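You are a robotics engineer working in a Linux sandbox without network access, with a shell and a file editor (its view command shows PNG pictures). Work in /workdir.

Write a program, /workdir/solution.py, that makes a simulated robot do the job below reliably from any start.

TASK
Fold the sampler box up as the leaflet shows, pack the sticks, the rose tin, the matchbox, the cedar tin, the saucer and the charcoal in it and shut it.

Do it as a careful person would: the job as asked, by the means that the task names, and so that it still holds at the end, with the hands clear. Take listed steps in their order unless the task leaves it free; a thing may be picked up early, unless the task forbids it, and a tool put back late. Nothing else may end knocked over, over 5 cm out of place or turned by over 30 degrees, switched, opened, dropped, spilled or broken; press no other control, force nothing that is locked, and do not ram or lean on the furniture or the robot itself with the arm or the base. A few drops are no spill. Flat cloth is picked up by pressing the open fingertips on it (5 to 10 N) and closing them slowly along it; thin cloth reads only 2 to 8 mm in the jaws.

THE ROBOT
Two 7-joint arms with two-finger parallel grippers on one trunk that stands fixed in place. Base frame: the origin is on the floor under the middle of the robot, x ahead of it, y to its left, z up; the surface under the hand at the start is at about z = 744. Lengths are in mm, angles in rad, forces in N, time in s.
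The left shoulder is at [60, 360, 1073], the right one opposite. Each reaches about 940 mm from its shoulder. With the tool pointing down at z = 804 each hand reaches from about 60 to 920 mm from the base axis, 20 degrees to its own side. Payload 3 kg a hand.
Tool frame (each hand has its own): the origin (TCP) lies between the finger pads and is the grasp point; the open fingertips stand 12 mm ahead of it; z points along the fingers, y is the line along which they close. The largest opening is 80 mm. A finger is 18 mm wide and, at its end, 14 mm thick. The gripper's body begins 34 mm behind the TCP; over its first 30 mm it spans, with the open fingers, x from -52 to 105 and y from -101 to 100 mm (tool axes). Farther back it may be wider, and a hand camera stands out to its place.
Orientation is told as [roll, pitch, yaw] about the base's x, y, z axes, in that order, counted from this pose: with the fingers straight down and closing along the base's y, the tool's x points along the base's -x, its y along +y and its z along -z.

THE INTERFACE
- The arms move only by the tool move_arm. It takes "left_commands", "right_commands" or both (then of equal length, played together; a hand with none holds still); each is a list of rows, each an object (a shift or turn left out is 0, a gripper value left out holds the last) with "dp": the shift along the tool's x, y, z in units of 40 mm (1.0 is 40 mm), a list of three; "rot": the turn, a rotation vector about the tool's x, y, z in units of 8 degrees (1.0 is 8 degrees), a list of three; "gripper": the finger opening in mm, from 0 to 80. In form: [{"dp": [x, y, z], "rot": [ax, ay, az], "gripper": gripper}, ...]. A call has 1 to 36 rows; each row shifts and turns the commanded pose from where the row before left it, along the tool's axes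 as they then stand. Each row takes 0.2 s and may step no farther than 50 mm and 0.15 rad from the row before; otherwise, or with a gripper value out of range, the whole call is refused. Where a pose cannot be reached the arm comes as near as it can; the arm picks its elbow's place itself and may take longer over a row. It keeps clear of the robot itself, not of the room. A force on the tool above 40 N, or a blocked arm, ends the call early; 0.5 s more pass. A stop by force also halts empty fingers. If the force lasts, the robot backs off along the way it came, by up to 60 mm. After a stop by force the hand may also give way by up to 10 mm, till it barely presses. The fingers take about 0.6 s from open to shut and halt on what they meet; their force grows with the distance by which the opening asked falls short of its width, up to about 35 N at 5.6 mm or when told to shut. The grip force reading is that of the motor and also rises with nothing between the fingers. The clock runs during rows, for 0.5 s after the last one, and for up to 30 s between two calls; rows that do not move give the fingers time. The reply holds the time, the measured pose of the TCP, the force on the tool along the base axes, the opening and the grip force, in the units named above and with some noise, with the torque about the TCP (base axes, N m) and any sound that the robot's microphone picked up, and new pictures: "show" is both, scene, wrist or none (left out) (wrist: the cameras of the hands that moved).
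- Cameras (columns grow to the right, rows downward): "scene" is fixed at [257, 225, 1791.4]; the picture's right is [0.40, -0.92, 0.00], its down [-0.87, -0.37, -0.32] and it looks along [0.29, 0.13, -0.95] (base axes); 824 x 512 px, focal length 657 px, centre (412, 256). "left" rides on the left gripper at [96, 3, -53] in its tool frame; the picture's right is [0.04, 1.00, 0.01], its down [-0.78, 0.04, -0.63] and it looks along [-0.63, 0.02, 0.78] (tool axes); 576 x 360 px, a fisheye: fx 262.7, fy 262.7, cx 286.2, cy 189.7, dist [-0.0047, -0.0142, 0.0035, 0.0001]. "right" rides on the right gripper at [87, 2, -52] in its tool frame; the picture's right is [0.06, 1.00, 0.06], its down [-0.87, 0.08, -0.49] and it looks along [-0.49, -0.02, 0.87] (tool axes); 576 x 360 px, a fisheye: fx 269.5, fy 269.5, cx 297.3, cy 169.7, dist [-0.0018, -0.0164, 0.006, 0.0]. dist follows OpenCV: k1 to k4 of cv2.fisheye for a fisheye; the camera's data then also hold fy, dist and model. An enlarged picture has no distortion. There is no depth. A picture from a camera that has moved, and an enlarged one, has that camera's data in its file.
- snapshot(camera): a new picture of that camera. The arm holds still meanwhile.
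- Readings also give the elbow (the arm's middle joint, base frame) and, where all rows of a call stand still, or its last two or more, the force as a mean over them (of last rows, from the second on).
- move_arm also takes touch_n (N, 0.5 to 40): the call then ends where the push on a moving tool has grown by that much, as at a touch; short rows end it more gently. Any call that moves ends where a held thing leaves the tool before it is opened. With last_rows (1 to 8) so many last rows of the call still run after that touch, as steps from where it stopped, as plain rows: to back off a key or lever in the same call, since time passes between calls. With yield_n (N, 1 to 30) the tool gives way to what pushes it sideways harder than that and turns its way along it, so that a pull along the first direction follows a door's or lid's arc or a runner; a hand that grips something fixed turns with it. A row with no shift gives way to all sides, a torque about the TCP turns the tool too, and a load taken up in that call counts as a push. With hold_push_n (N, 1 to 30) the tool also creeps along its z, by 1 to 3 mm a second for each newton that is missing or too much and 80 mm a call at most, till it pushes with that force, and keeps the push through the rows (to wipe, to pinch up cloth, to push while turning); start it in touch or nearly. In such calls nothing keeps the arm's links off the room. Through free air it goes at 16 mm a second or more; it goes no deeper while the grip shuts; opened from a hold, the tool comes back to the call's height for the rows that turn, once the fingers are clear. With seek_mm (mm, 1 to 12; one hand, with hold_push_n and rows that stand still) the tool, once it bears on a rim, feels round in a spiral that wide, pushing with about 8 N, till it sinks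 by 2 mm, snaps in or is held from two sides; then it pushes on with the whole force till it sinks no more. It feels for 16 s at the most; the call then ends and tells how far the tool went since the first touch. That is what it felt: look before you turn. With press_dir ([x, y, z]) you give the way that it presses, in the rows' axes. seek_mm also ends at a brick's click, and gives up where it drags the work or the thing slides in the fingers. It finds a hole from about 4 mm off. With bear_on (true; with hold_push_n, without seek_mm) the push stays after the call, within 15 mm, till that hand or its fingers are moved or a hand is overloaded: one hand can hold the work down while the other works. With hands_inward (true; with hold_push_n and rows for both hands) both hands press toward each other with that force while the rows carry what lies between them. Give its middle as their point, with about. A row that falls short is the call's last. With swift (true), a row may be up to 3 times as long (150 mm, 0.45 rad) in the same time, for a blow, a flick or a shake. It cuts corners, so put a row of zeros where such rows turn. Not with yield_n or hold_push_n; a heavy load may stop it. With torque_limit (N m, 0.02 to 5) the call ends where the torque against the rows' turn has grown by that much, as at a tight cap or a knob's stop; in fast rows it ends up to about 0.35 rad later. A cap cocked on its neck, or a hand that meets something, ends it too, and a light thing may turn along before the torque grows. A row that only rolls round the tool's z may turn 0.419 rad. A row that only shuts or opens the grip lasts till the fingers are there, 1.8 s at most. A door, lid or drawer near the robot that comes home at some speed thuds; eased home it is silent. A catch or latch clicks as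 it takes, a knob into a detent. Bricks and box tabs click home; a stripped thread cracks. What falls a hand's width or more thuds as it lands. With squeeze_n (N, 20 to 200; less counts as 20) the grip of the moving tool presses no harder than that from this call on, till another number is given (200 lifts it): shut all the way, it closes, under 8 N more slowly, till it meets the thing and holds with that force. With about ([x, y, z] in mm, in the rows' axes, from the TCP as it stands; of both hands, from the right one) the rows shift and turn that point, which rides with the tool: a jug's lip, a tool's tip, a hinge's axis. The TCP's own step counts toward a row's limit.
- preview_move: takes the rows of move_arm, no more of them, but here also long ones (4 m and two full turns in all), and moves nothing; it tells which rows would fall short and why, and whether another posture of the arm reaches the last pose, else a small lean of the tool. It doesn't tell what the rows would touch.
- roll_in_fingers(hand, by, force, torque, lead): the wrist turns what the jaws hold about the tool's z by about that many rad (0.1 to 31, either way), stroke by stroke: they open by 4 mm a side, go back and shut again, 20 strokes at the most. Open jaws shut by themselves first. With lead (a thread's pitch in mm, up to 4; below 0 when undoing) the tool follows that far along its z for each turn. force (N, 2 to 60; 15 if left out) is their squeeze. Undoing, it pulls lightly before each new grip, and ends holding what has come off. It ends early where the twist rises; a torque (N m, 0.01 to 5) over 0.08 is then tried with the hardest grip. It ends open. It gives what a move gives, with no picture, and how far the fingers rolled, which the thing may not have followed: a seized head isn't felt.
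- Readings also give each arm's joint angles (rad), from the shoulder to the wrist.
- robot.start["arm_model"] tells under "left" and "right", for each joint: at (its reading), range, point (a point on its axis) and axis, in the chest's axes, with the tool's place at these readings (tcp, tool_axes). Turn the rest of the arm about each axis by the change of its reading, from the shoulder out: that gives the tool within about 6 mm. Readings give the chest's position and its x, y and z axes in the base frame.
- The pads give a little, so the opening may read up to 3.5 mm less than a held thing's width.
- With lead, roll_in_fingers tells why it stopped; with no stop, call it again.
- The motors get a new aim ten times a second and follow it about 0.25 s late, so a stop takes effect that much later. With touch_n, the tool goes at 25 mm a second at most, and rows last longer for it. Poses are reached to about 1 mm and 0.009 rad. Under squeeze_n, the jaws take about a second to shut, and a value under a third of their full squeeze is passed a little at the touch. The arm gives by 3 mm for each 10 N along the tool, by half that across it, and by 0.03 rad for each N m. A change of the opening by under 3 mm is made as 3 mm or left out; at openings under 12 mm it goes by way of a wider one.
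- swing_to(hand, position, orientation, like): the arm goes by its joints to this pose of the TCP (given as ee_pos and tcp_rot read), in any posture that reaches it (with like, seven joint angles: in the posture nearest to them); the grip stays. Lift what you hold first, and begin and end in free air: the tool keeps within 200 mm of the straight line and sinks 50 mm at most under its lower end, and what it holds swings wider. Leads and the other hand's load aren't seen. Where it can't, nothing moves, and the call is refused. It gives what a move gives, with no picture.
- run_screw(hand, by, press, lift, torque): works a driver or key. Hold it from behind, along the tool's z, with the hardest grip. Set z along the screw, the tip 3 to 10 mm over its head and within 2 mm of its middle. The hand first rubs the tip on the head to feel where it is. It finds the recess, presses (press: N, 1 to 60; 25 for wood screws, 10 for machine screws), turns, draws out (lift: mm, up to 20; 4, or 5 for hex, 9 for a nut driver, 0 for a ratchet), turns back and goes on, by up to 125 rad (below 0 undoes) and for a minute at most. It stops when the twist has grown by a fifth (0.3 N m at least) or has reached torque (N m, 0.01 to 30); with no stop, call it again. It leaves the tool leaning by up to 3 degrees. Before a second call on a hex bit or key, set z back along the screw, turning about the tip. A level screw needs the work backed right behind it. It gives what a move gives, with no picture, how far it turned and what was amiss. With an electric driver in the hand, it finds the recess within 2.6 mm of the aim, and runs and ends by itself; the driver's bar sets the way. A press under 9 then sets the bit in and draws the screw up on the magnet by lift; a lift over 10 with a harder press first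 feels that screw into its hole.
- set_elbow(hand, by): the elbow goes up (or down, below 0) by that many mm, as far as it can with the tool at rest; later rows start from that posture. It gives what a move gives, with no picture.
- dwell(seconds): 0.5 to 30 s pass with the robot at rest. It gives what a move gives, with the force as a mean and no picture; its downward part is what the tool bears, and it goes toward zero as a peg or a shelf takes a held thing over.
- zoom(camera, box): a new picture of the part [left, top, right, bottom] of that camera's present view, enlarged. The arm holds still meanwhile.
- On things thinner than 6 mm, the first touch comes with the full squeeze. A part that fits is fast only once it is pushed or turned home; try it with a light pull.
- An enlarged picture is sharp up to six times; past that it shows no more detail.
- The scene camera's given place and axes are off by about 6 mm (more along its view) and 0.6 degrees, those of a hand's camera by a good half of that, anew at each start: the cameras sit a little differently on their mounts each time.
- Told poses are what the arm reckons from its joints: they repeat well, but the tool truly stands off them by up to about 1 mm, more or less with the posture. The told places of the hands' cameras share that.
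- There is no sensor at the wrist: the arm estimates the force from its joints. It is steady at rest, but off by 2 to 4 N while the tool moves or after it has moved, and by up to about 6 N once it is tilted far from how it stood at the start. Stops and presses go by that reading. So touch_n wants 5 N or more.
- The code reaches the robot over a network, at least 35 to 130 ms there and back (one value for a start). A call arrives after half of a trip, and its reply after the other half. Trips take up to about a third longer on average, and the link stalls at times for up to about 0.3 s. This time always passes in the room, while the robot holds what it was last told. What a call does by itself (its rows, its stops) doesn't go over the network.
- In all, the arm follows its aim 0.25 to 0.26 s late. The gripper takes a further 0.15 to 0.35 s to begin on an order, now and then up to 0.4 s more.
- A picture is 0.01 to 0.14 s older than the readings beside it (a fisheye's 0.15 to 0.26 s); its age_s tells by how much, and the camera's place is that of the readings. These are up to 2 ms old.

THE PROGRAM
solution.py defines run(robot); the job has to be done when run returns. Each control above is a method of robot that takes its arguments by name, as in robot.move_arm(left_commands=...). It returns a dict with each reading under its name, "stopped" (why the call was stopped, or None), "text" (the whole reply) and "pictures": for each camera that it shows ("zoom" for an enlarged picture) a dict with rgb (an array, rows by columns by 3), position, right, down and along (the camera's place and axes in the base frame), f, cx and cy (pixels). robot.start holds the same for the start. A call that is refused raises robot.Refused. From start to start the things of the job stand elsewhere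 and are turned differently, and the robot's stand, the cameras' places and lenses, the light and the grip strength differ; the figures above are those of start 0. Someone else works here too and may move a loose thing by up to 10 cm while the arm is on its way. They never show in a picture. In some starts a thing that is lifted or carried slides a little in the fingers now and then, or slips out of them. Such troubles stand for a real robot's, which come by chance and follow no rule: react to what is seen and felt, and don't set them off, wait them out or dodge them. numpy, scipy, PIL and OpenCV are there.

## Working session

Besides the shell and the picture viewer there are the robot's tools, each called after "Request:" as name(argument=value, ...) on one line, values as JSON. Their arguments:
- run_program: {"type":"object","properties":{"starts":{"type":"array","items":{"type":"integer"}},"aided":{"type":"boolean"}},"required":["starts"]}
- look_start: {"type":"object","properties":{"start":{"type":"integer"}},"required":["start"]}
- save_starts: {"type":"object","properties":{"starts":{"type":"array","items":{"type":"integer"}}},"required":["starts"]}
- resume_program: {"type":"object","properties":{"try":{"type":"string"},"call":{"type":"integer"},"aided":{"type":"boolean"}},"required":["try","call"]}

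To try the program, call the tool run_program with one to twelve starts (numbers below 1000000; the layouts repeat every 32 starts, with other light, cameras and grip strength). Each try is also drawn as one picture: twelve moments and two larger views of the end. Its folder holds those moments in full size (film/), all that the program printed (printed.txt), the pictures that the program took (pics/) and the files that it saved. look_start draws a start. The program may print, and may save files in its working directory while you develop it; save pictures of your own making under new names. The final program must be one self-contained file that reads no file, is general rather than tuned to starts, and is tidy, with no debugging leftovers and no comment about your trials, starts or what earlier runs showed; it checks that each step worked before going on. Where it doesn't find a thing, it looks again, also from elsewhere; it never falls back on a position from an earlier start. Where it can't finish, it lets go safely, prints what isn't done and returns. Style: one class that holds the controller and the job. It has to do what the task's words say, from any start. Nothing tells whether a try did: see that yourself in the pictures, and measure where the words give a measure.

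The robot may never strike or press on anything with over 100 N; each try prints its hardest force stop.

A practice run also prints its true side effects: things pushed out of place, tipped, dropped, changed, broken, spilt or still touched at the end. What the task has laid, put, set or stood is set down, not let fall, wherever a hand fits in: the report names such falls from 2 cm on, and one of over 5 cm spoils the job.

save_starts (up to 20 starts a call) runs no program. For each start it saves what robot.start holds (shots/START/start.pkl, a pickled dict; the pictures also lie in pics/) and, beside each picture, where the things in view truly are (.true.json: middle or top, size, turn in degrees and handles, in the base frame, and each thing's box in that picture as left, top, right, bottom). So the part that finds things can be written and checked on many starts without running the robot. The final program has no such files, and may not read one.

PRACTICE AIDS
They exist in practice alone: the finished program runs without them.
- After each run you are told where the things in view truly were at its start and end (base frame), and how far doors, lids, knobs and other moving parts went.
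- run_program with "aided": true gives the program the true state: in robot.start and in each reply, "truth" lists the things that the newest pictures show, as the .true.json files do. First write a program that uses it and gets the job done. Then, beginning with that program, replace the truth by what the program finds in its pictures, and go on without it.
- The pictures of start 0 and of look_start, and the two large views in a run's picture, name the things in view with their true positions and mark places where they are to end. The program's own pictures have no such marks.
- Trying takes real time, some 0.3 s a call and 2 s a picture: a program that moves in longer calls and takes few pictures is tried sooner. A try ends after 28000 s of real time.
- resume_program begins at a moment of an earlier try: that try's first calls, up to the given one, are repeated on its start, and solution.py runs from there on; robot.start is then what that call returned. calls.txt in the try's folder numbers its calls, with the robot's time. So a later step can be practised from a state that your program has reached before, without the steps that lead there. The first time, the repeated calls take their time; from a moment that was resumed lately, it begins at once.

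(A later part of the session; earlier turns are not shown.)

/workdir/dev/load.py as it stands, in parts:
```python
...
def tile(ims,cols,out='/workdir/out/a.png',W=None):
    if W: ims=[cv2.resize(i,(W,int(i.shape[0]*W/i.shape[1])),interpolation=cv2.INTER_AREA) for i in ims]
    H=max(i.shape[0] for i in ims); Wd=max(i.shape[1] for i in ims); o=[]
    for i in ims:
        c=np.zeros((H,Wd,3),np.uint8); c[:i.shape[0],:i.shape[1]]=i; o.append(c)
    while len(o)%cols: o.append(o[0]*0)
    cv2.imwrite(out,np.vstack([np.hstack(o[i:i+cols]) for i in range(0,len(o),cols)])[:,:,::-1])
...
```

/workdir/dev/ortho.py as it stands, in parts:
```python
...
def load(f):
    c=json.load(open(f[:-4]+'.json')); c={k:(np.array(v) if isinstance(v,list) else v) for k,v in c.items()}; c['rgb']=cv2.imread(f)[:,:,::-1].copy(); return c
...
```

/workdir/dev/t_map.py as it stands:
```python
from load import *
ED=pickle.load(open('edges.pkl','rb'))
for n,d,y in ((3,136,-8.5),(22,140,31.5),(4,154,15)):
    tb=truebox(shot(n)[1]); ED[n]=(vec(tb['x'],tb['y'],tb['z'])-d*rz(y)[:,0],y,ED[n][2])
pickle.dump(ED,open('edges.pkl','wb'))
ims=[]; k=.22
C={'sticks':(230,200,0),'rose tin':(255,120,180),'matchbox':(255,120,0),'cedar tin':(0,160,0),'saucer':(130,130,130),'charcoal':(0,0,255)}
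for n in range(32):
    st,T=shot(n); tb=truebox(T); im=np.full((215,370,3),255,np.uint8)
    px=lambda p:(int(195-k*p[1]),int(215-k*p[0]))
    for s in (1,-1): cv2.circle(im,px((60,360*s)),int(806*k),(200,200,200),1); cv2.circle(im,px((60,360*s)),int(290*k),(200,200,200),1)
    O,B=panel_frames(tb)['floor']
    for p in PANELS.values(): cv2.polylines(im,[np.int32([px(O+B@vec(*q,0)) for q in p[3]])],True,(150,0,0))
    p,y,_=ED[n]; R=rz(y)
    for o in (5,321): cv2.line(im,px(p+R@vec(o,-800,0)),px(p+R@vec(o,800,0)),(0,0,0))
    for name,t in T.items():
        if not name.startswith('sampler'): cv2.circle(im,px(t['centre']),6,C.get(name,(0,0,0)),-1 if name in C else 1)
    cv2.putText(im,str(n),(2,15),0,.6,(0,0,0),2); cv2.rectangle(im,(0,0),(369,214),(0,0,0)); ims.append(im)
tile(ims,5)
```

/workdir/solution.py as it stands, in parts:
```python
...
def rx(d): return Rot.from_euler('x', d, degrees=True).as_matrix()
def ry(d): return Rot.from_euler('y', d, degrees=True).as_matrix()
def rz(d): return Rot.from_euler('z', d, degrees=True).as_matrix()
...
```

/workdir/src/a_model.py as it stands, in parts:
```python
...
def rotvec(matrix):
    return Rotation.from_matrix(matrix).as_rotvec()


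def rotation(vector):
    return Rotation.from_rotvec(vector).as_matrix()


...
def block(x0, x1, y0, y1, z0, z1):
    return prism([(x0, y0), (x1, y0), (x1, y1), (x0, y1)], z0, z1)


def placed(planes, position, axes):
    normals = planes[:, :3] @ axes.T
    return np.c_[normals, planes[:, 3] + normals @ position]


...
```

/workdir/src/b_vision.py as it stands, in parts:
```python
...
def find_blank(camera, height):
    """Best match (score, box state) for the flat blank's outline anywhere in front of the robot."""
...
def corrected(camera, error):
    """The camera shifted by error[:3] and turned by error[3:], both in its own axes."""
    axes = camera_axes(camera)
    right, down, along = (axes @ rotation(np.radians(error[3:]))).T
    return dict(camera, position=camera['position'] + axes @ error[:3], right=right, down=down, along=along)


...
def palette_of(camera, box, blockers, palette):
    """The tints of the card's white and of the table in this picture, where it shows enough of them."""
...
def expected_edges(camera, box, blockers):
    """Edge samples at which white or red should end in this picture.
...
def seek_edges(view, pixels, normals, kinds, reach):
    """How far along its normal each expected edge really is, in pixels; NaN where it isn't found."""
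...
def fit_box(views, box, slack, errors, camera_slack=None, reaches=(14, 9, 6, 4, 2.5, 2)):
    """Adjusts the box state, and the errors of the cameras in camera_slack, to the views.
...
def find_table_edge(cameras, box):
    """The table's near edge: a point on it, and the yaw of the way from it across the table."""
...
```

View /workdir/out/a.png

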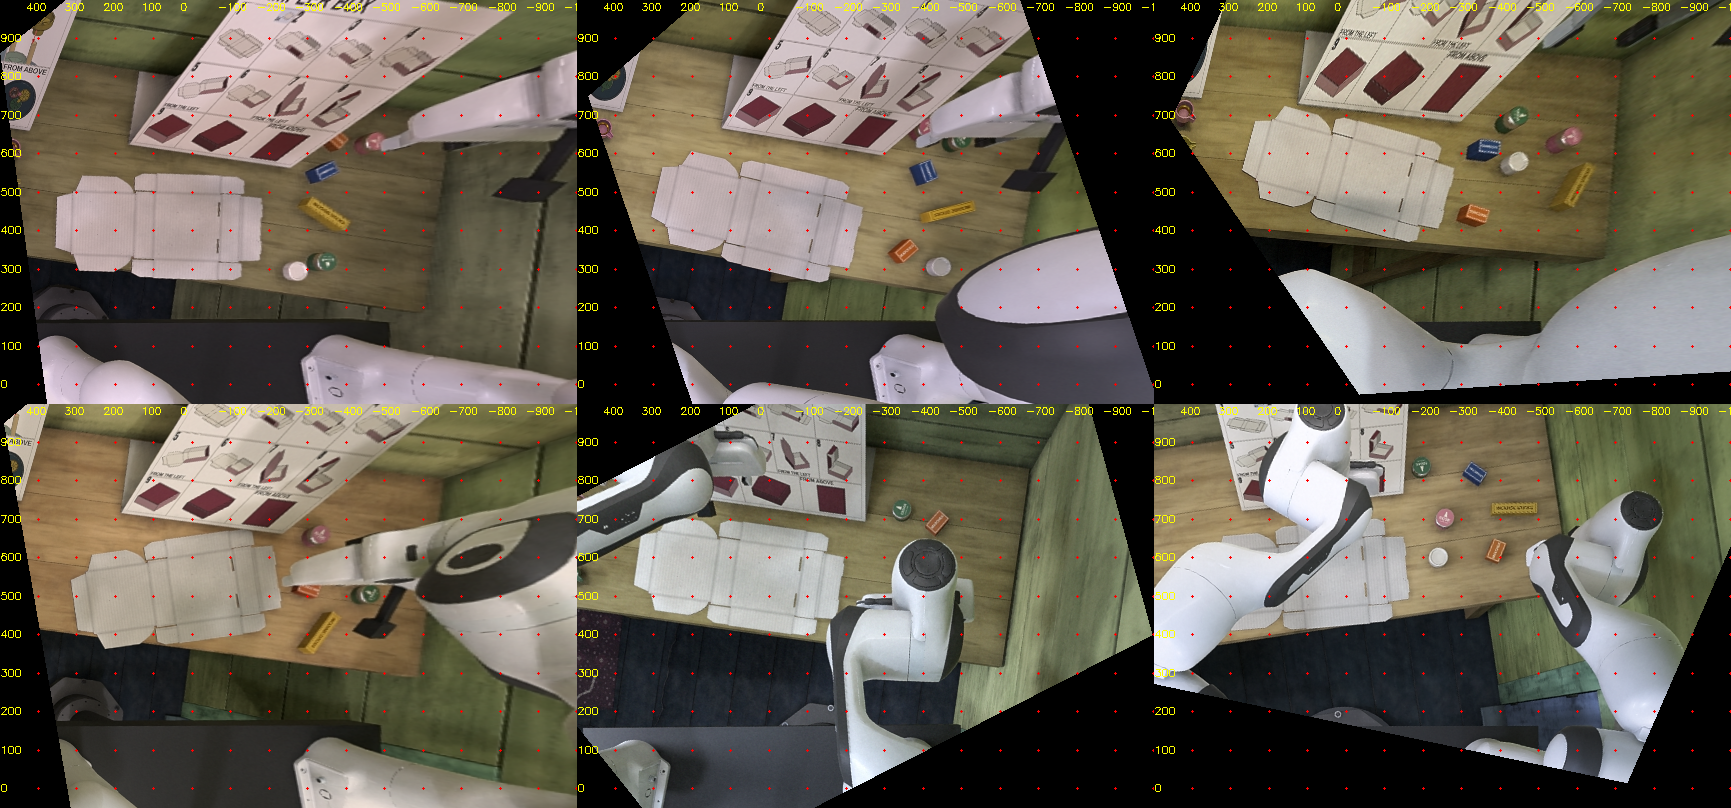

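```bash
cd /workdir
cat > src/c_arm.py <<'E'
# ---------------------------------------------------------------------------------------------
# Arms
# ---------------------------------------------------------------------------------------------

ARM_LENGTH = 719.0                      # shoulder to wrist, stretched
WRIST_BACK, WRIST_ASIDE = 207.0, 88.0   # the wrist's place behind and beside the TCP


def arm_of(start, hand):
    """The arm's model in the base frame."""
    model = start['arm_model'][hand]
    chest, axes = vec(*start['chest position']), np.array(start['chest axes'])
    axis = np.array(model['axis']) @ axes
    return dict(at=vec(*model['at']), range=np.array(model['range']), point=np.array(model['point']) @ axes + chest,
                axis=axis / np.linalg.norm(axis, axis=1, keepdims=True), tcp=vec(*model['tcp']) @ axes + chest,
                tool=(np.array(model['tool_axes']) @ axes).T)


def forward(arm, joints):
    """For many postures at once: TCP, tool axes, a point on each joint, and the Jacobian."""
    axes, shift = np.tile(np.eye(3), (len(joints), 1, 1)), np.zeros((len(joints), 3))
    points, spins = [], []
    for point, axis, angle in zip(arm['point'], arm['axis'], (joints - arm['at']).T):
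        points.append(axes @ point + shift)
        spins.append(axes @ axis)
        axes = axes @ rotation(np.outer(angle, axis))
        shift = points[-1] - axes @ point
    tcp, points, spins = axes @ arm['tcp'] + shift, np.stack(points, 1), np.stack(spins, 1)
    jacobian = np.concatenate([np.cross(spins, tcp[:, None] - points) / 1000, spins], 2).transpose(0, 2, 1)
    return tcp, axes @ arm['tool'], points, jacobian


def solve(arm, joints, pose, rounds):
    """The postures nearest to the given ones that reach the pose, and by how much each misses it."""
    for _ in range(rounds):
        tcp, axes, _, jacobian = forward(arm, joints)
        miss = np.concatenate([(pose[0] - tcp) / 1000, rotvec(pose[1] @ axes.transpose(0, 2, 1))], 1)
        back = jacobian.transpose(0, 2, 1)
        step = (back @ np.linalg.solve(jacobian @ back + 1e-5 * np.eye(6), miss[..., None]))[..., 0]
        joints = np.clip(joints + step / np.maximum(abs(step).max(1, keepdims=True) / 0.3, 1), *arm['range'].T)
    return joints, abs(miss).max(1)


def between(a, b, share):
    return a[0] + (b[0] - a[0]) * share, a[1] @ rotation(rotvec(a[1].T @ b[1]) * share)


def steps_between(a, b, stride, twist):
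    angle = math.degrees(np.linalg.norm(rotvec(a[1].T @ b[1])))
    return max(1, math.ceil(np.linalg.norm(b[0] - a[0]) / stride), math.ceil(angle / twist))


def comfort(arm, joints):
    """How far each posture is from joint limits, singular poses and a low or wide elbow; 1 is ample."""
    _, _, points, jacobian = forward(arm, joints)
    elbow = points[:, 3] - arm['point'][0]
    return np.min([np.minimum(joints - arm['range'][:, 0], arm['range'][:, 1] - joints).min(1) / 0.35,
                   np.linalg.svd(jacobian, compute_uv=False)[:, -1] / 0.07,
                   (135 - elbow[:, 1] * np.sign(arm['point'][0, 1])) / 40 + 3 * (arm['point'][0, 1] > 0),
                   elbow[:, 2] / 120, (elbow[:, 0] + 260) / 60], 0)


def good_postures(arm, now, poses):
    """Postures at the first pose from which the arm can follow all the poses, the best first."""
    toward = poses[0][0] - arm['point'][0]
    bearing = -math.atan2(toward[1], toward[0])
    seeds = [now] + [(bearing + swivel, lean, -swivel, 2.0, 0.5 * swivel * lean, 1.0, roll)
                     for swivel in np.arange(-1.6, 1.7, 0.4) for lean in (-0.4, 0.3, 0.8) for roll in (-2.4, 0.8)]
    first, miss = solve(arm, np.array(seeds), poses[0], 30)
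    first = first[miss < 1e-3]
    if not len(first):
        return []
    joints, worst = first, comfort(arm, first)
    for a, b in zip(poses, poses[1:]):
        count = steps_between(a, b, 30, 8)
        for k in range(count):
            joints, miss = solve(arm, joints, between(a, b, (k + 1) / count), 3)
            worst = np.minimum(worst, comfort(arm, joints) - 100 * miss)
    start = forward(arm, now[None])[0]
    bulge = np.linalg.norm(forward(arm, (first + now) / 2)[0] - (start + poses[0][0]) / 2, axis=1)
    outward = (forward(arm, first)[2][:, 3, 1] - arm['point'][0, 1]) * np.sign(arm['point'][0, 1])
    score = np.minimum(worst, 1) - np.maximum(bulge - 50, 0) / 60 + outward / 1500 - 0.03 * abs(first - now).max(1)
    return [first[k] for k in np.argsort(-score) if worst[k] > 0.05]


def spare_reach(arm, pose):
    offset = pose[0] - WRIST_BACK * pose[1][:, 2] - arm['point'][0]
    along = offset @ pose[1][:, 2]
    return ARM_LENGTH - math.hypot(math.sqrt(offset @ offset - along ** 2) - WRIST_ASIDE, along)


def hand_solids(pose, opening):
    """Blocks that enclose a hand and its wrist."""
    gap = opening / 2
    return [placed(solid, *pose) for solid in (
        block(-12, 12, gap - 2, gap + 30, -36, 15), block(-12, 12, -gap - 30, 2 - gap, -36, 15),
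        block(-56, 36, -105, 105, -130, -31), block(30, 125, -40, 40, -110, -35), block(-75, 75, -75, 75, -330, -100))]


E
cat > src/e_job.py <<'E'
# ---------------------------------------------------------------------------------------------
# The job
# ---------------------------------------------------------------------------------------------

class Setback(Exception):
    """A move or a step did not go as it should."""


class BoxJob:
    """Moves the two arms, keeps track of the box and the things, and does the job."""

    def __init__(self, robot):
        self.robot = robot
        self.reading = robot.start
        self.arms = {hand: arm_of(robot.start, hand) for hand in HANDS}
        self.aim = {hand: self.measured(hand) for hand in HANDS}
        self.jaws = {hand: 80.0 for hand in HANDS}
        self.errors = {name: np.zeros(6) for name in (*HANDS, 'scene')}
        self.palettes = {name: [vec(0, 0.03), vec(0.12, 0.28)] for name in self.errors}
        self.box = None
        self.edge = None
        self.doubt = {}

    # ----- Moving -----------------------------------------------------------------------------

    def measured(self, hand):
        axes = Rotation.from_euler('xyz', self.reading[hand + '_tcp_rot']).as_matrix() @ DOWN
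        return vec(*self.reading[hand + '_ee_pos']), axes

    def opening(self, hand):
        return self.reading[hand + '_grip_width']

    def force(self, hand):
        return vec(*self.reading[hand + '_wrist_force'])

    def to_base(self, point):
        return vec(self.box['x'], self.box['y'], self.box['z']) + rz(self.box['yaw']) @ vec(*point)

    def to_box(self, point):
        return rz(-self.box['yaw']) @ (point - self.to_base((0, 0, 0)))

    def pose(self, point, turned, at=(0, 0, TIP), grip=None):
        """The pose that puts the tool's point `at` on a point of the box frame.

        `turned` is the turn, in the box's axes, from fingers down and closing along Y.
        """
        axes = rz(self.box['yaw']) @ turned @ DOWN
        return self.to_base(point) - axes @ vec(*at), axes, grip

    def move(self, left=(), right=(), stride=40, twist=8, hold=0, **options):
        """Leads one hand or both through their poses, in rows of at most `stride` and `twist`."""
        ways = {hand: way for hand, way in zip(HANDS, (left, right)) if way}
        tracks = {hand: [(*self.aim[hand], self.jaws[hand])] for hand in ways}
        for goals in zip(*ways.values()):
            count = max(steps_between(tracks[hand][-1], goal, stride, twist) for hand, goal in zip(ways, goals))
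            for hand, goal in zip(ways, goals):
                last = tracks[hand][-1]
                widen = 0 if goal[2] is None else goal[2] - last[2]
                tracks[hand] += [(*between(last, goal, k / count), last[2] + widen * k / count)
                                 for k in range(1, count + 1)]
        for track in tracks.values():
            track += track[-1:] * hold
        while len(track) > 1:
            rows = {}
            for hand, track in tracks.items():
                rows[hand + '_commands'] = [
                    dict(dp=(a[1].T @ (b[0] - a[0]) / 40).tolist(), rot=(np.degrees(rotvec(a[1].T @ b[1])) / 8).tolist(),
                         gripper=float(np.clip(b[2], 0, 80))) for a, b in zip(track, track[1:37])]
                del track[:len(rows[hand + '_commands'])]
                self.aim[hand], self.jaws[hand] = track[0][:2], track[0][2]
            self.reading = self.robot.move_arm(**rows, **options)
            stopped = self.reading['stopped']
            short = [hand for hand in ways if self.fell_short(hand)]
            for hand in ways if stopped else short:
                self.aim[hand] = self.measured(hand)
            if stopped and 'left the tool' in stopped:
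                return self.move(**{hand: way[-1:] for hand, way in ways.items()},
                                 stride=stride, twist=twist, hold=hold, **options)
            if stopped and 'touch_n' in options:
                break
            if stopped or short:
                raise Setback(stopped or f'the {short[0]} hand fell short')
        return self.reading

    def fell_short(self, hand):
        miss = np.linalg.norm(self.measured(hand)[0] - self.aim[hand][0])
        return hand + ' hand out of reach' in self.reading['text'] or miss > 4 + np.linalg.norm(self.force(hand)) / 2

    def go(self, hand, *poses, **options):
        return self.move(**{hand: poses}, **options)

    def shifted(self, hand, shift):
        """The hand's aim, shifted along the box's axes."""
        return self.aim[hand][0] + rz(self.box['yaw']) @ vec(*shift), self.aim[hand][1], None

    def grip(self, hand, opening, hold=2, **options):
        self.jaws[hand] = opening
        self.go(hand, self.shifted(hand, (0, 0, 0)), hold=hold, **options)
        return self.opening(hand)

    def travel(self, hand, *poses, height=140):
        """Brings the hand above the first pose, in a posture from which it can follow them all."""
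        level = self.box['z'] + height
        if self.aim[hand][0][2] < level - 5:
            self.go(hand, self.shifted(hand, (0, 0, level - self.aim[hand][0][2])))
        above = vec(*poses[0][0][:2], max(level, poses[0][0][2])), poses[0][1]
        for posture in good_postures(self.arms[hand], vec(*self.reading[hand + '_joint angles']), [above, *poses])[:12]:
            try:
                self.reading = self.robot.swing_to(
                    hand=hand, position=above[0].tolist(), like=posture.tolist(),
                    orientation=Rotation.from_matrix(above[1] @ DOWN).as_euler('xyz').tolist())
            except self.robot.Refused:
                continue
            self.aim[hand] = above
            if self.reading['stopped'] or self.fell_short(hand):
                self.aim[hand] = self.measured(hand)
                raise Setback(f'the {hand} arm was stopped on its way')
            return
        raise Setback(f'the {hand} arm has no posture for the next move')

    def within_reach(self, hand, pose):
        """A pose in free air, brought nearer to the shoulder or farther from it as need be."""
        position, axes, grip = pose
        away = (position - self.arms[hand]['point'][0]) * (1, 1, 0)
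        position = position + away * max(0, 340 / np.linalg.norm(away) - 1)
        while spare_reach(self.arms[hand], (position, axes)) < 30:
            position = position - 5 * away / np.linalg.norm(away)
        return position, axes, grip

    def lean_to_reach(self, hand, pose_at, least=0):
        """The smallest lean with which pose_at(lean) is in reach."""
        return next((lean for lean in range(least, 45) if spare_reach(self.arms[hand], pose_at(lean)) > 14), 45)

    # ----- Looking ----------------------------------------------------------------------------

    def view(self, name, picture=None):
        """A picture, with what is needed to fit the box to it."""
        picture = picture or self.robot.snapshot(camera=name)['pictures'][name]
        blockers = [solid for hand in HANDS for solid in hand_solids(self.measured(hand), self.opening(hand))]
        self.palettes[name] = palette_of(corrected(picture, self.errors[name]), self.box, blockers, self.palettes[name])
        return dict(picture, name=name, blockers=blockers, palette=self.palettes[name],
                    materials=materials(picture['rgb'], self.palettes[name]),
                    brightness=picture['rgb'][..., 1:].mean(2, dtype=np.float32))

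    def look(self, *hands, expect=None):
        """Measures the box anew. `expect` holds guesses for the hinges that have just been moved."""
        expect = expect or {}
        self.box.update(expect)
        views = [self.view(hand) for hand in hands]
        slack = dict(x=8, y=8, yaw=4, **{name: 15 if name in expect else 2 for name in HINGES})
        self.box, _, share, self.doubt = fit_box(views, self.box, slack, self.errors)
        return share

    def from_edge(self, point=(0, 0, 0)):
        """How far a point of the box frame lies behind the table's edge."""
        return (self.to_base(point) - self.edge[0]) @ rz(self.edge[1])[:, 0]

    def locate_blank(self):
        pictures = self.robot.start['pictures']
        for shift in (150, 150, 0):
            score, self.box = max((find_blank(picture, 742) for picture in pictures.values()), key=lambda found: found[0])
            if score > 0.33:
                views = [self.view(name, pictures[name]) for name in HANDS]
                self.box = fit_box(views, self.box, dict(x=30, y=30, z=6, yaw=3), self.errors, reaches=(45, 30, 20, 12, 8))[0]
                return
            self.move(*[[(self.aim[hand][0] + vec(0, sign * shift, 0), self.aim[hand][1], None)]
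                        for hand, sign in zip(HANDS, (1, 0))])
            pictures = {name: self.robot.snapshot(camera=name)['pictures'][name] for name in self.errors}
        raise Setback('the blank is nowhere to be seen')

    def survey(self):
        """Finds the blank, the table's height and edge, and how the hands' cameras really sit."""
        self.locate_blank()
        views = []
        for x, yaw, height in ((-70, 0, 150), (0, 90, 180), (10, 180, 150), (0, 90, 100)):
            for hand, y, sign in (('left', 200, -1), ('right', -130, 1)):
                self.travel(hand, self.within_reach(hand, self.pose((x, y, height), rz(sign * yaw))), height=100)
            self.reading = self.robot.dwell(seconds=0.5)
            views += [self.view(hand) for hand in HANDS]
        cameras = dict.fromkeys(HANDS, vec(4, 4, 4, 0.5, 0.5, 0.5))
        self.box = fit_box(views, self.box, dict(x=10, y=10, z=8, yaw=2), self.errors, cameras, (25, 14, 8, 4, 2))[0]
        self.go('left', self.pose((30, 200, 14), rz(-90), grip=0))
        if not self.go('left', self.pose((30, 200, -8), rz(-90)), stride=0.8, touch_n=7)['stopped']:
            raise Setback('the table is not felt where it is seen')
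        self.box['z'] = self.measured('left')[0][2] - TIP - CARD
        self.go('left', self.pose((30, 200, 100), rz(-90)))
        self.box, self.errors, share, _ = fit_box(views, self.box, dict(x=5, y=5, yaw=1), self.errors, cameras)
        support, *self.edge = find_table_edge([corrected(view, self.errors[view['name']]) for view in views[2:6]], self.box)
        if share < 0.5 or support < 20:
            raise Setback('the blank or the edge of the table is not seen well enough')

E
cat > src/f_fold.py <<'E'
    # ----- Folding ----------------------------------------------------------------------------

    def near_hold(self, angle, pitch=0, rise=0, radius=40, grip=None):
        """The right hand on the near side, which stands at `angle`; pitch lifts the lid's end."""
        foot = vec(0, -191, 0)
        point = vec(-86.5 - radius * cos(angle), -20, 1.5 + radius * sin(angle))
        return self.pose(foot + rx(pitch) @ (point - foot) + vec(0, 0, rise),
                         rx(pitch) @ ry(angle - 90) @ rz(90), (0, 0, 0), grip)

    def far_hold(self, angle=90, pitch=0, rise=0, grip=None):
        """The left hand on the far side; a pitch below zero lifts the front end."""
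        foot = vec(0, 86.5, 0)
        point = vec(86.5 + 40 * cos(angle), 65, 1.5 + 40 * sin(angle))
        return self.pose(foot + rx(pitch) @ (point - foot) + vec(0, 0, rise),
                         rx(pitch) @ ry(90 - angle) @ rx(-12) @ rz(-90), (0, 0, 0), grip)

    def front_hold(self, pitch=0, rise=0, grip=None):
        """The right hand on the finished front wall; pitch lifts the lid's end."""
        foot = vec(0, -88, 0)
        return self.pose(foot + rx(pitch) @ (vec(0, -83.2, 26) - foot) + vec(0, 0, rise),
                         rx(pitch) @ rz(180), grip=grip)

    def squared(self, depth):
        """The box's place when it lies square to the table's edge and this far behind it."""
        x, y, _ = self.to_base((0, 0, 0)) + rz(self.edge[1])[:, 0] * (depth - self.from_edge())
        return dict(x=x, y=y, yaw=self.edge[1])

    def overhang_place(self):
        """The nearest place, by drawing only, at which the near side stands out over the table's edge."""
        front, rear = self.from_edge((0, -167, 0)), self.from_edge((0, 320, 0))
        share = (167 - 20) / 487
        skew = self.box['yaw'] - self.edge[1]
        for _ in range(3):
            goal = (116 - 9 * abs(math.tan(math.radians(skew)))) * cos(skew)
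            if self.from_edge((0, -20, 0)) < goal + 3:
                return None
            if front < goal:
                ends = front, front + (goal - front) / share
            else:
                ends = (goal - share * min(rear, goal)) / (1 - share), min(rear, goal)
            skew = math.degrees(math.asin((ends[0] - ends[1]) / 487))
        yaw = self.edge[1] + skew
        x, y, _ = self.to_base((0, -167, 0)) + rz(self.edge[1])[:, 0] * (ends[0] - front) + 167 * rz(yaw)[:, 1]
        return dict(x=x, y=y, yaw=yaw)

    def draw_to_edge(self):
        """Draws the blank by its two ends till a finger can get under the near side."""
        def pusher(hand, gap, z, lean):
            x, y = (75.7, 319) if hand == 'left' else (83, -167)
            return self.pose((x + gap + 1, y, z), ry(-lean) @ rz(180), (-9, 0, TIP), 0)

        for _ in range(3):
            goal = self.overhang_place()
            if goal is None:
                return
            lean = {hand: self.lean_to_reach(hand, lambda lean: pusher(hand, 5, 0, lean), 22) for hand in HANDS}
            for hand in HANDS:
                self.travel(hand, pusher(hand, 5, 60, lean[hand]), pusher(hand, 5, 0, lean[hand]), pusher(hand, -70, 0, lean[hand]))
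            for gap, z, stride in ((5, 15, 20), (5, 0.4, 3), (0, 0.4, 3)):
                self.move(*[[pusher(hand, gap, z, lean[hand])] for hand in HANDS], stride=stride)
            self.box.update(goal)
            self.move(*[[pusher(hand, 0, 0.4, lean[hand])] for hand in HANDS], stride=5, hold=1)
            self.move(*[[pusher(hand, 4, 8, lean[hand]), pusher(hand, 4, 110, lean[hand])] for hand in HANDS], hold=1)
            self.look(*HANDS)
        raise Setback('the blank does not come to the edge of the table')

    def raise_near_side(self):
        """Lifts the near side from below, takes it in the right hand and creases it."""
        def holder(z):
            return self.pose((30, 60, z), rx(-15) @ rz(-90), grip=80)

        def lifter(x, z):
            return self.pose((x, -20, z), ry(-20) @ rz(90), (0, 25, TIP), 50)

        arc = [lifter(-79.2 - 49 * cos(a), -9 + 49 * sin(a) - a / 10) for a in (0, 8, 16, 24, 32, 40, 50, 60, 70)]
        self.travel('left', holder(70), holder(-4))
        self.travel('right', lifter(-150, 60), lifter(-142, -9), self.near_hold(70), self.near_hold(128), self.near_hold(66))
        self.move([holder(12)], [lifter(-142, 10)], stride=25)
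        self.move([holder(-4)], [lifter(-142, -9)], stride=1.5, hold=1)
        self.go('right', *arc, stride=8, hold=1)
        self.look(*HANDS, expect={'near side': 65})
        self.go('right', self.near_hold(70), stride=8)
        self.grip('right', 0)
        self.go('left', holder(30), self.pose((60, 200, 110), rx(-15) @ rz(-90)))
        self.box.update(self.squared(95))
        self.go('right', self.near_hold(72, rise=1), stride=8, twist=2)
        self.go('right', *[self.near_hold(a) for a in (80, 90, 100, 110, 120, 128, 120, 110, 100, 90, 80, 70)], hold=1)
        self.look(*HANDS, expect={'near side': 70})

    def raise_far_side(self):
        """Tilts the far side off the table, hooks it up, creases it and takes it in the left hand."""
        def hook(x, z, lean):
            return self.pose((x, 50, z), ry(lean) @ rz(-90), (0, 40, TIP), 80)

        over = [hook(86.5 + 40 * cos(a) - 2.5 * sin(a), 1.5 + 40 * sin(a) + 2.5 * cos(a), 10) for a in (105, 118, 130)]
        self.travel('left', hook(143, 70, 16), hook(143, 3, 16), hook(114, 16, -9), over[-1], self.far_hold())
        self.go('right', self.near_hold(66, 6, 4))
        self.go('left', hook(143, 16, 16), stride=15)
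        self.go('left', hook(143, 3, 16), hook(128, 3, 16), stride=4)
        self.move([hook(126, 3, 8), hook(124, 3, 0), hook(120, 10, -5), hook(114, 16, -9)],
                  [self.near_hold(72, 3, 2)] + [self.near_hold(76)] * 3, stride=8)
        self.move([hook(102, 26, 0), hook(86, 32, 10)], [self.near_hold(73), self.near_hold(70)], stride=8, hold=1)
        self.look(*HANDS, expect={'far side': 88})
        self.go('left', *over, stride=6, hold=1)
        self.look(*HANDS, expect={'far side': 128})
        self.go('left', self.far_hold(85), stride=15)
        self.grip('left', 0)
        self.grip('right', 30)
        self.go('right', self.near_hold(70, radius=80), self.pose((-60, -130, 110), rz(90)))
        self.go('left', self.far_hold(), self.far_hold(rise=-2), hold=1)
        self.look(*HANDS, expect={'near side': 62, 'far side': 90})

E
cat > src/h_main.py <<'E'
    def steps(self):
        return [self.survey, self.draw_to_edge, self.raise_near_side, self.raise_far_side]


def run(robot):
    for step in BoxJob(robot).steps():
        step()
E
cat > dev/hook.py <<'E'


# ---- dev only ----
import pickle, time, traceback, sys
np.set_printoptions(suppress=True, precision=1, linewidth=200)
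STATE=None; STOP=None
TN={'near side':'left side','far side':'right side','near front ear':'left front ear','far front ear':'right front ear','near back ear':'left back ear','far back ear':'right back ear','near wing':'left lid wing','far wing':'right lid wing','flap':'lid flap'}
SH={n:''.join(w[0] for w in n.split()).upper() if ' ' in n else n for n in HINGES}; SH['far wing']='FWg'; SH['near wing']='NWg'
f1=lambda v:'['+' '.join('%.1f'%x for x in v)+']'
f0=lambda v:'['+' '.join('%.0f'%x for x in v)+']'
class Counted:
    def __init__(s,robot,n): s._r=robot; s.n=n; s.start=robot.start; s.Refused=robot.Refused; s.truth={}; s.seen=set(); s.take(robot.start); s.log=open('log.txt','w')
    def p(s,*a): print(*a,file=s.log,flush=True)
    def take(s,r):
        for t in r.get('truth') or []: s.truth[t['name']]=t; s.seen.add(t['name'])
    def __getattr__(s,k):
        f=getattr(s._r,k)
        def g(**kw):
            s.n+=1
            try: r=f(**kw)
            except s.Refused as e: s.p('  ! refused',k,str(e)[:200]); raise
            s.take(r)
            if k in ('move_arm','swing_to'):
                extra=[l for l in r['text'].split('\n') if not l.startswith(('time','left_','right_','chest','left joints','right joints','stops so far','stopped in'))]
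                if extra: s.p('  ! #%d'%s.n,str(extra)[:260])
            return r
        return g
class Dev(BoxJob):
    def p(s,*a): s.robot.p(*a)
    def where(s):
        f=sys._getframe(2)
        while f.f_code.co_name in ('go','grip','move','travel'): f=f.f_back
        return '%s:%d'%(f.f_code.co_name[:14],f.f_lineno-f.f_code.co_firstlineno)
    def hand(s,h):
        p,R=s.measured(h); return '%s%s F%s w%.1f'%(h[0],f0(s.to_box(p+R[:,2]*12)),f0(rz(-s.box['yaw'])@s.force(h)),s.opening(h))
    def move(s,left=(),right=(),**k):
        try: return super().move(left,right,**k)
        finally: s.p('    m #%d'%s.robot.n,s.where(),*[s.hand(h) for h,w in zip(HANDS,(left,right)) if w or np.linalg.norm(s.force(h))>7])
    def travel(s,h,*a,**k):
        super().travel(h,*a,**k); s.p('    m #%d travel'%s.robot.n,s.hand(h),f1(s.reading[h+'_joint angles']),f0(s.reading[h+'_elbow']))
    def view(s,name,picture=None):
        v=super().view(name,picture); s.robot.views=getattr(s.robot,'__dict__').get('views',[])+[v]; return v
    def report(s,tag,extra=''):
        T=s.robot.truth; seen=s.robot.seen; o=[]
        if 'sampler box' in seen:
            t=T['sampler box']; o.append('err%s y%.1f'%(f1(s.to_box(vec(*t['centre']))-(0,0,1.5)),t['yaw']-s.box['yaw'])+(' TILT%d'%t['tilt'] if t['tilt'] else ''))
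        for n in HINGES:
            k='sampler box '+TN.get(n,n); t=T[k]['now'] if k in seen else None
            if abs(s.box[n])>2.5 or (t and abs(t)>2.5): o.append('%s=%.0f'%(SH[n],s.box[n])+('' if t is not None and abs(t-s.box[n])<1.6 else '?' if t is None else '(%.0f)'%t))
        s.p('  L #%d'%s.robot.n,tag,extra,*o)
        V=s.robot.__dict__.get('views',[]); ims=[]
        for v in V:
            cam=corrected(v,s.errors[v['name']]); im=v['rgb'].copy(); ids,px,nr,kind=expected_edges(cam,s.box,v['blockers']); off=seek_edges(v,px,nr,kind,np.full(len(px),4.))
            for p,o_ in zip(px,off): cv2.circle(im,tuple(np.int32(p*16).tolist()),14,(0,255,0) if abs(o_)<3 else (0,80,255),-1,shift=4)
            cv2.putText(im,'%d %s'%(s.robot.n,tag),(4,14),0,.5,(255,255,0),1); ims.append(cv2.resize(im,(576,360)))
        if ims: cv2.imwrite('fit%03d.jpg'%s.robot.n,np.hstack(ims[-4:])[:,:,::-1])
        if V: pickle.dump(dict(views=[{k:x for k,x in v.items() if k not in ('materials','brightness')} for v in V],box=s.box,before=getattr(s,'before',None),errors=s.errors,edge=s.edge,truth={k:T[k] for k in seen}),open('look%03d.pkl'%s.robot.n,'wb'))
        s.robot.views=[]; s.robot.seen=set()
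    def look(s,*hands,**k):
        s.robot.seen=set(); s.robot.views=[]; b=dict(s.box); s.before=(b,k); r=super().look(*hands,**k)
        s.report(s.where(),'%.2f mv%s'%(r,f0([*(rz(-b['yaw'])@vec(s.box['x']-b['x'],s.box['y']-b['y'],0))[:2],s.box['yaw']-b['yaw']]))); return r
    def survey(s):
        super().survey(); s.report('survey','edge %.0f skew %.1f camL %s camR %s'%(s.from_edge(),s.box['yaw']-s.edge[1],f1(s.errors['left']),f1(s.errors['right'])))
def run(robot):
    st=pickle.loads(STATE) if STATE else None
    robot=Counted(robot,st['n'] if st else 0); states={}
    if st: job=Dev.__new__(Dev); job.__dict__.update(st['job']); job.robot=robot; job.reading=robot.start
    else: job=Dev(robot)
    t0=time.time()
    try:
        for k,step in enumerate(job.steps()):
            if st and step.__name__!=st['next'] and not states: continue
            if k and (states or not st): job.reading=robot.dwell(seconds=0.5)
            states[robot.n]=pickle.dumps(dict(n=robot.n,next=step.__name__,job={a:b for a,b in job.__dict__.items() if a not in ('robot','reading')}))
            robot.p('==',step.__name__,'MARK',robot.n,'%.0fs'%(time.time()-t0))
            if step.__name__==STOP: break
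            step()
        else:
            job.reading=robot.dwell(seconds=0.5); robot.p('== END MARK',robot.n,'%.0fs'%(time.time()-t0))
            states[robot.n]=pickle.dumps(dict(n=robot.n,next=None,job={a:b for a,b in job.__dict__.items() if a not in ('robot','reading')}))
    except Exception as e:
        robot.p('!! FAIL',repr(e),[(f.name,f.lineno) for f in traceback.extract_tb(e.__traceback__)[1:]])
        for h in HANDS: robot.p('  ! q',h,job.reading[h+'_joint angles'])
        robot.views=[]; robot.seen=set(); [job.view(n) for n in (*HANDS,'scene')]; job.report('fail')
    finally: pickle.dump(states,open('states.pkl','wb'))
E
cat > dev/build <<'E'
#!/bin/bash
# build [final] | build [TRY CALL [NEXTSTEP]] ; env STOP=step, X=extra.py
cd /workdir
if [ "$1" = final ]; then cat src/*.py > solution.py; else cat src/*.py dev/hook.py $X > solution.py
[ -n "$STOP" ] && echo "STOP='$STOP'" >> solution.py
[ -n "$2" ] && python3 -c "
import pickle
s=pickle.loads(pickle.load(open('runs/$1/states.pkl','rb'))[$2])
if '$3': s['next']='$3'
print('STATE=',repr(pickle.dumps(s)))" >> solution.py; fi
python3 -m py_compile solution.py
E
cat > dev/lg <<'E'
#!/bin/bash
# lg [N last runs] : short logs ; env M=1 shows moves, FROM=step, T=tail lines
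cd /workdir; for D in $(ls -d runs/* | tail -${1:-1}); do echo "#### $D"; sed -n "/${FROM:-==}/,\$p" $D/log.txt | ( [ -n "$M" ] && cat || grep -v '^    m' ) | cut -c1-${CUT:-230} | tail -${T:-200}; tail -3 $D/printed.txt | cut -c1-200; done
E
chmod +x dev/build dev/lg; dev/build
```

```text
(no output)
```

Request:
run_program(starts=[3,14], aided=true)

```text
start 3: the program ran to its end; ended at 80 s after 46 calls; force stops 0; side effects: sampler is still touched; sampler left side is still touched; picture: runs/063_start3/film.png
truly, at the start (base frame, mm): sampler box middle [411.0, 17.0, 733.0], turned -2.0 degrees; sticks middle [441.0, -325.0, 741.0], turned -124.0 degrees; sampler box inside top [411.0, 19.0, 734.0], turned -2.0 degrees; rose tin middle [621.0, -443.0, 742.0], turned -10.0 degrees; matchbox middle [635.0, -351.0, 739.0], turned 47.0 degrees; cedar tin middle [318.0, -318.0, 742.0], turned 91.0 degrees; saucer middle [295.0, -252.0, 740.0], turned 175.0 degrees; charcoal middle [549.0, -322.0, 741.0], turned -64.0 degrees; box leaflet middle [688.0, -54.0, 864.0], turned -98.0 degrees; sampler box right front ear middle [518.0, -100.0, 733.0], turned to -0.0 degrees (shut 90.0, open 0.0); sampler box front wall middle [407.0, -94.0, 733.0], turned to -0.0 degrees (shut 90.0, open 0.0); sampler box right side middle [522.0, 13.0, 733.0], turned to 0.0 degrees (shut 90.0, open 0.0); sampler box wall top middle [406.0, -122.0, 733.0], turned to -0.0 degrees (shut 90.0, open 0.0); sampler box inner wall middle [405.0, -150.0, 733.0], turned to -0.0 degrees (shut 90.0, open 0.0); sampler box left front ear middle [296.0, -91.0, 733.0], turned to -0.0 degrees (shut 90.0, open 0.0); sampler box right back ear middle [526.0,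 123.0, 733.0], turned to 0.0 degrees (shut 90.0, open 0.0)
truly, at the end (base frame, mm): sampler box middle [396.0, 19.0, 733.0], turned -5.0 degrees; sticks middle [441.0, -325.0, 741.0], turned -124.0 degrees; sampler box inside top [396.0, 21.0, 734.0], turned -5.0 degrees; rose tin middle [621.0, -443.0, 742.0], turned -10.0 degrees; matchbox middle [635.0, -351.0, 739.0], turned 47.0 degrees; cedar tin middle [318.0, -318.0, 742.0], turned 91.0 degrees; saucer middle [295.0, -252.0, 740.0], turned 175.0 degrees; charcoal middle [549.0, -322.0, 741.0], turned -64.0 degrees; sampler box left side middle [297.0, 28.0, 754.0], turned to 56.7 degrees (shut 90.0, open 0.0); sampler box back wall middle [406.0, 130.0, 733.0], turned to 0.0 degrees (shut 90.0, open 0.0); sampler box right back ear middle [516.0, 120.0, 733.0], turned to 0.0 degrees (shut 90.0, open 0.0); sampler box left front ear middle [287.0, -84.0, 753.0], turned to 0.0 degrees (shut 90.0, open 0.0); sampler box right side middle [507.0, 10.0, 733.0], turned to 0.0 degrees (shut 90.0, open 0.0); sampler box left back ear middle [306.0, 138.0, 753.0], turned to 0.0 degrees (shut 90.0, open 0.0); sampler box front wall middle [387.0, -91.0, 733.0], turned to 0.0 degrees (shut 90.0, open 0.0); sampler box wall top middle [385.0, -119.0, 733.0], turned to -0.0 degrees (shut 90.0, open 0.0)
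truly, parts that move: sampler box right front ear turns from 90 (shut) to 0 (open) degrees: -0 at the start, -0 to -0 on the way, 0 at the end; sampler box front wall turns from 90 (shut) to 0 (open) degrees: -0 at the start, -0 to -0 on the way, 0 at the end; sampler box right side turns from 90 (shut) to 0 (open) degrees: 0 at the start, 0 to 0 on the way, 0 at the end; sampler box wall top turns from 90 (shut) to 0 (open) degrees: -0 at the start, -0 to -0 on the way, -0 at the end; sampler box inner wall turns from 90 (shut) to 0 (open) degrees: -0 at the start, -0 to -0 on the way, 0 at the end; sampler box left front ear turns from 90 (shut) to 0 (open) degrees: -0 at the start, -0 to -0 on the way, 0 at the end; sampler box right back ear turns from 90 (shut) to 0 (open) degrees: 0 at the start, 0 to 0 on the way, 0 at the end; sampler box left lid wing turns from 90 (shut) to 0 (open) degrees: 0 at the start, 0 to 0 on the way, 0 at the end

start 14: the program ran to its end; ended at 118 s after 73 calls; force stops 0; side effects: sampler right side is still touched; picture: runs/063_start14/film.png
truly, at the start (base frame, mm): sampler box middle [650.0, 23.0, 739.0], turned 9.0 degrees; sticks middle [615.0, -324.0, 747.0], turned 104.0 degrees; sampler box inside top [649.0, 25.0, 740.0], turned 9.0 degrees; rose tin middle [762.0, -265.0, 748.0], turned 24.0 degrees; matchbox middle [750.0, -364.0, 745.0], turned 101.0 degrees; cedar tin middle [850.0, -270.0, 748.0], turned 123.0 degrees; saucer middle [553.0, -238.0, 746.0], turned -167.0 degrees; charcoal middle [625.0, -203.0, 747.0], turned -168.0 degrees; sampler box left back ear middle [523.0, 116.0, 739.0], turned to 0.0 degrees (shut 90.0, open 0.0); sampler box left side middle [540.0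, 6.0, 739.0], turned to 0.0 degrees (shut 90.0, open 0.0); sampler box left lid wing middle [516.0, 226.0, 739.0], turned to 0.0 degrees (shut 90.0, open 0.0); sampler box back wall middle [633.0, 133.0, 739.0], turned to -0.0 degrees (shut 90.0, open 0.0); sampler box left front ear middle [557.0, -105.0, 739.0], turned to -0.0 degrees (shut 90.0, open 0.0); sampler box lid middle [616.0, 238.0, 739.0], turned to 0.0 degrees (shut 90.0, open 0.0); sampler box front wall middle [667.0, -87.0, 739.0], turned to -0.0 degrees (shut 90.0, open 0.0); sampler box wall top middle [671.0, -114.0, 739.0], turned to -0.0 degrees (shut 90.0, open 0.0)
truly, at the end (base frame, mm): sampler box middle [574.0, 15.0, 739.0], turned 4.0 degrees; sticks middle [615.0, -324.0, 747.0], turned 104.0 degrees; sampler box inside top [574.0, 17.0, 740.0], turned 4.0 degrees; rose tin middle [762.0, -265.0, 748.0], turned 24.0 degrees; matchbox middle [750.0, -364.0, 745.0], turned 101.0 degrees; cedar tin middle [850.0, -270.0, 748.0], turned 123.0 degrees; saucer middle [553.0, -238.0, 746.0], turned -167.0 degrees; charcoal middle [625.0, -203.0, 747.0], turned -168.0 degrees; sampler box right back ear middle [653.0, 131.0, 763.0], turned to 0.3 degrees (shut 90.0, open 0.0); sampler box right side middle [660.0, 21.0, 764.0], turned to 89.7 degrees (shut 90.0, open 0.0); sampler box back wall middle [566.0, 126.0, 739.0], turned to 0.0 degrees (shut 90.0, open 0.0); sampler box left front ear middle [484.0, -104.0, 761.0], turned to 0.0 degrees (shut 90.0, open 0.0); sampler box front wall middle [582.0, -96.0, 739.0], turned to 0.3 degrees (shut 90.0, open 0.0); sampler box wall top middle [584.0, -124.0, 739.0], turned to 0.4 degrees (shut 90.0, open 0.0); sampler box inner wall middle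 [585.0, -151.0, 740.0], turned to 0.2 degrees (shut 90.0, open 0.0); sampler box right lid wing middle [660.0, 242.0, 739.0], turned to 0.1 degrees (shut 90.0, open 0.0)
truly, parts that move: sampler box left back ear turns from 90 (shut) to 0 (open) degrees: 0 at the start, 0 to 0 on the way, 0 at the end; sampler box left side turns from 90 (shut) to 0 (open) degrees: 0 at the start, 0 to 78.6 on the way, 62.1 at the end; sampler box left lid wing turns from 90 (shut) to 0 (open) degrees: 0 at the start, 0 to 0 on the way, 0 at the end; sampler box back wall turns from 90 (shut) to 0 (open) degrees: -0 at the start, -2.6 to 0.1 on the way, 0 at the end; sampler box left front ear turns from 90 (shut) to 0 (open) degrees: -0 at the start, -0 to -0 on the way, 0 at the end; sampler box lid turns from 90 (shut) to 0 (open) degrees: 0 at the start, 0 to 0 on the way, -0 at the end; sampler box front wall turns from 90 (shut) to 0 (open) degrees: -0 at the start, -0 to 1.8 on the way, 0.3 at the end; sampler box wall top turns from 90 (shut) to 0 (open) degrees: -0 at the start, -0 to 0.4 on the way, 0.4 at the end
```

```bash
cd /workdir; dev/lg 2
```

```text
#### runs/063_start14
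== survey MARK 0 0s
  L #23 survey edge 168 skew 6.5 camL [3.5 -1.0 -0.7 -0.2 -0.1 -0.6] camR [-3.1 4.3 2.4 0.2 0.0 -0.1] err[0.3 -0.5 -0.4] y0.1
== draw_to_edge MARK 24 37s
  L #35 draw_to_edge:18 0.92 mv[-0 -0 -0] err[-0.3 0.7 -0.4] y-0.3
== raise_near_side MARK 36 53s
  L #45 raise_near_sid:14 0.90 mv[3 1 1] err[0.4 -1.0 -0.4] y0.2 NS=66
  L #52 raise_near_sid:21 0.74 mv[-0 -2 -0] err[0.5 -0.3 -0.4] y-0.2 NS=70
== raise_far_side MARK 53 98s
  L #62 raise_far_side:13 0.78 mv[-4 0 1] err[1.0 -0.5 -0.4] y-0.3 NS=72 FS=82
  L #65 raise_far_side:15 0.67 mv[0 1 0] err[0.8 -0.3 0.6] y-0.8 TILT1 NS=72 FS=126(128)
  L #72 raise_far_side:21 0.82 mv[0 -6 0] err[0.4 -0.5 -0.4] y-0.1 NS=62? FS=89
== END MARK 73 153s
#### runs/063_start3
== survey MARK 0 0s
  L #23 survey edge 132 skew 6.0 camL [-0.1 -0.0 7.7 -0.3 -0.4 0.0] camR [-1.6 -2.5 1.6 -0.1 -0.1 0.1] err[0.2 -0.2 -0.3] y0.2
== draw_to_edge MARK 24 36s
  L #35 draw_to_edge:18 0.88 mv[0 -0 -0] err[0.2 -0.2 -0.3] y0.4
== raise_near_side MARK 36 52s
  ! #43 ['right hand out of reach, approached as far as the arm can: row 11 (row 11: the arm would meet the other arm; short by 4.0 mm and 0.0 rad)']
!! FAIL Setback('the right hand fell short') [('raise_near_side', 794), ('go', 613), ('move', 870), ('move', 605)]
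  ! q left [1.016, 0.52, -0.281, 2.381, 1.337, 0.346, -2.166]
  ! q right [0.234, 0.476, 0.693, 2.478, -1.489, 0.576, 0.761]
  L #46 fail  err[2.3 -1.0 -0.3] y0.4 NS=0(57)
```

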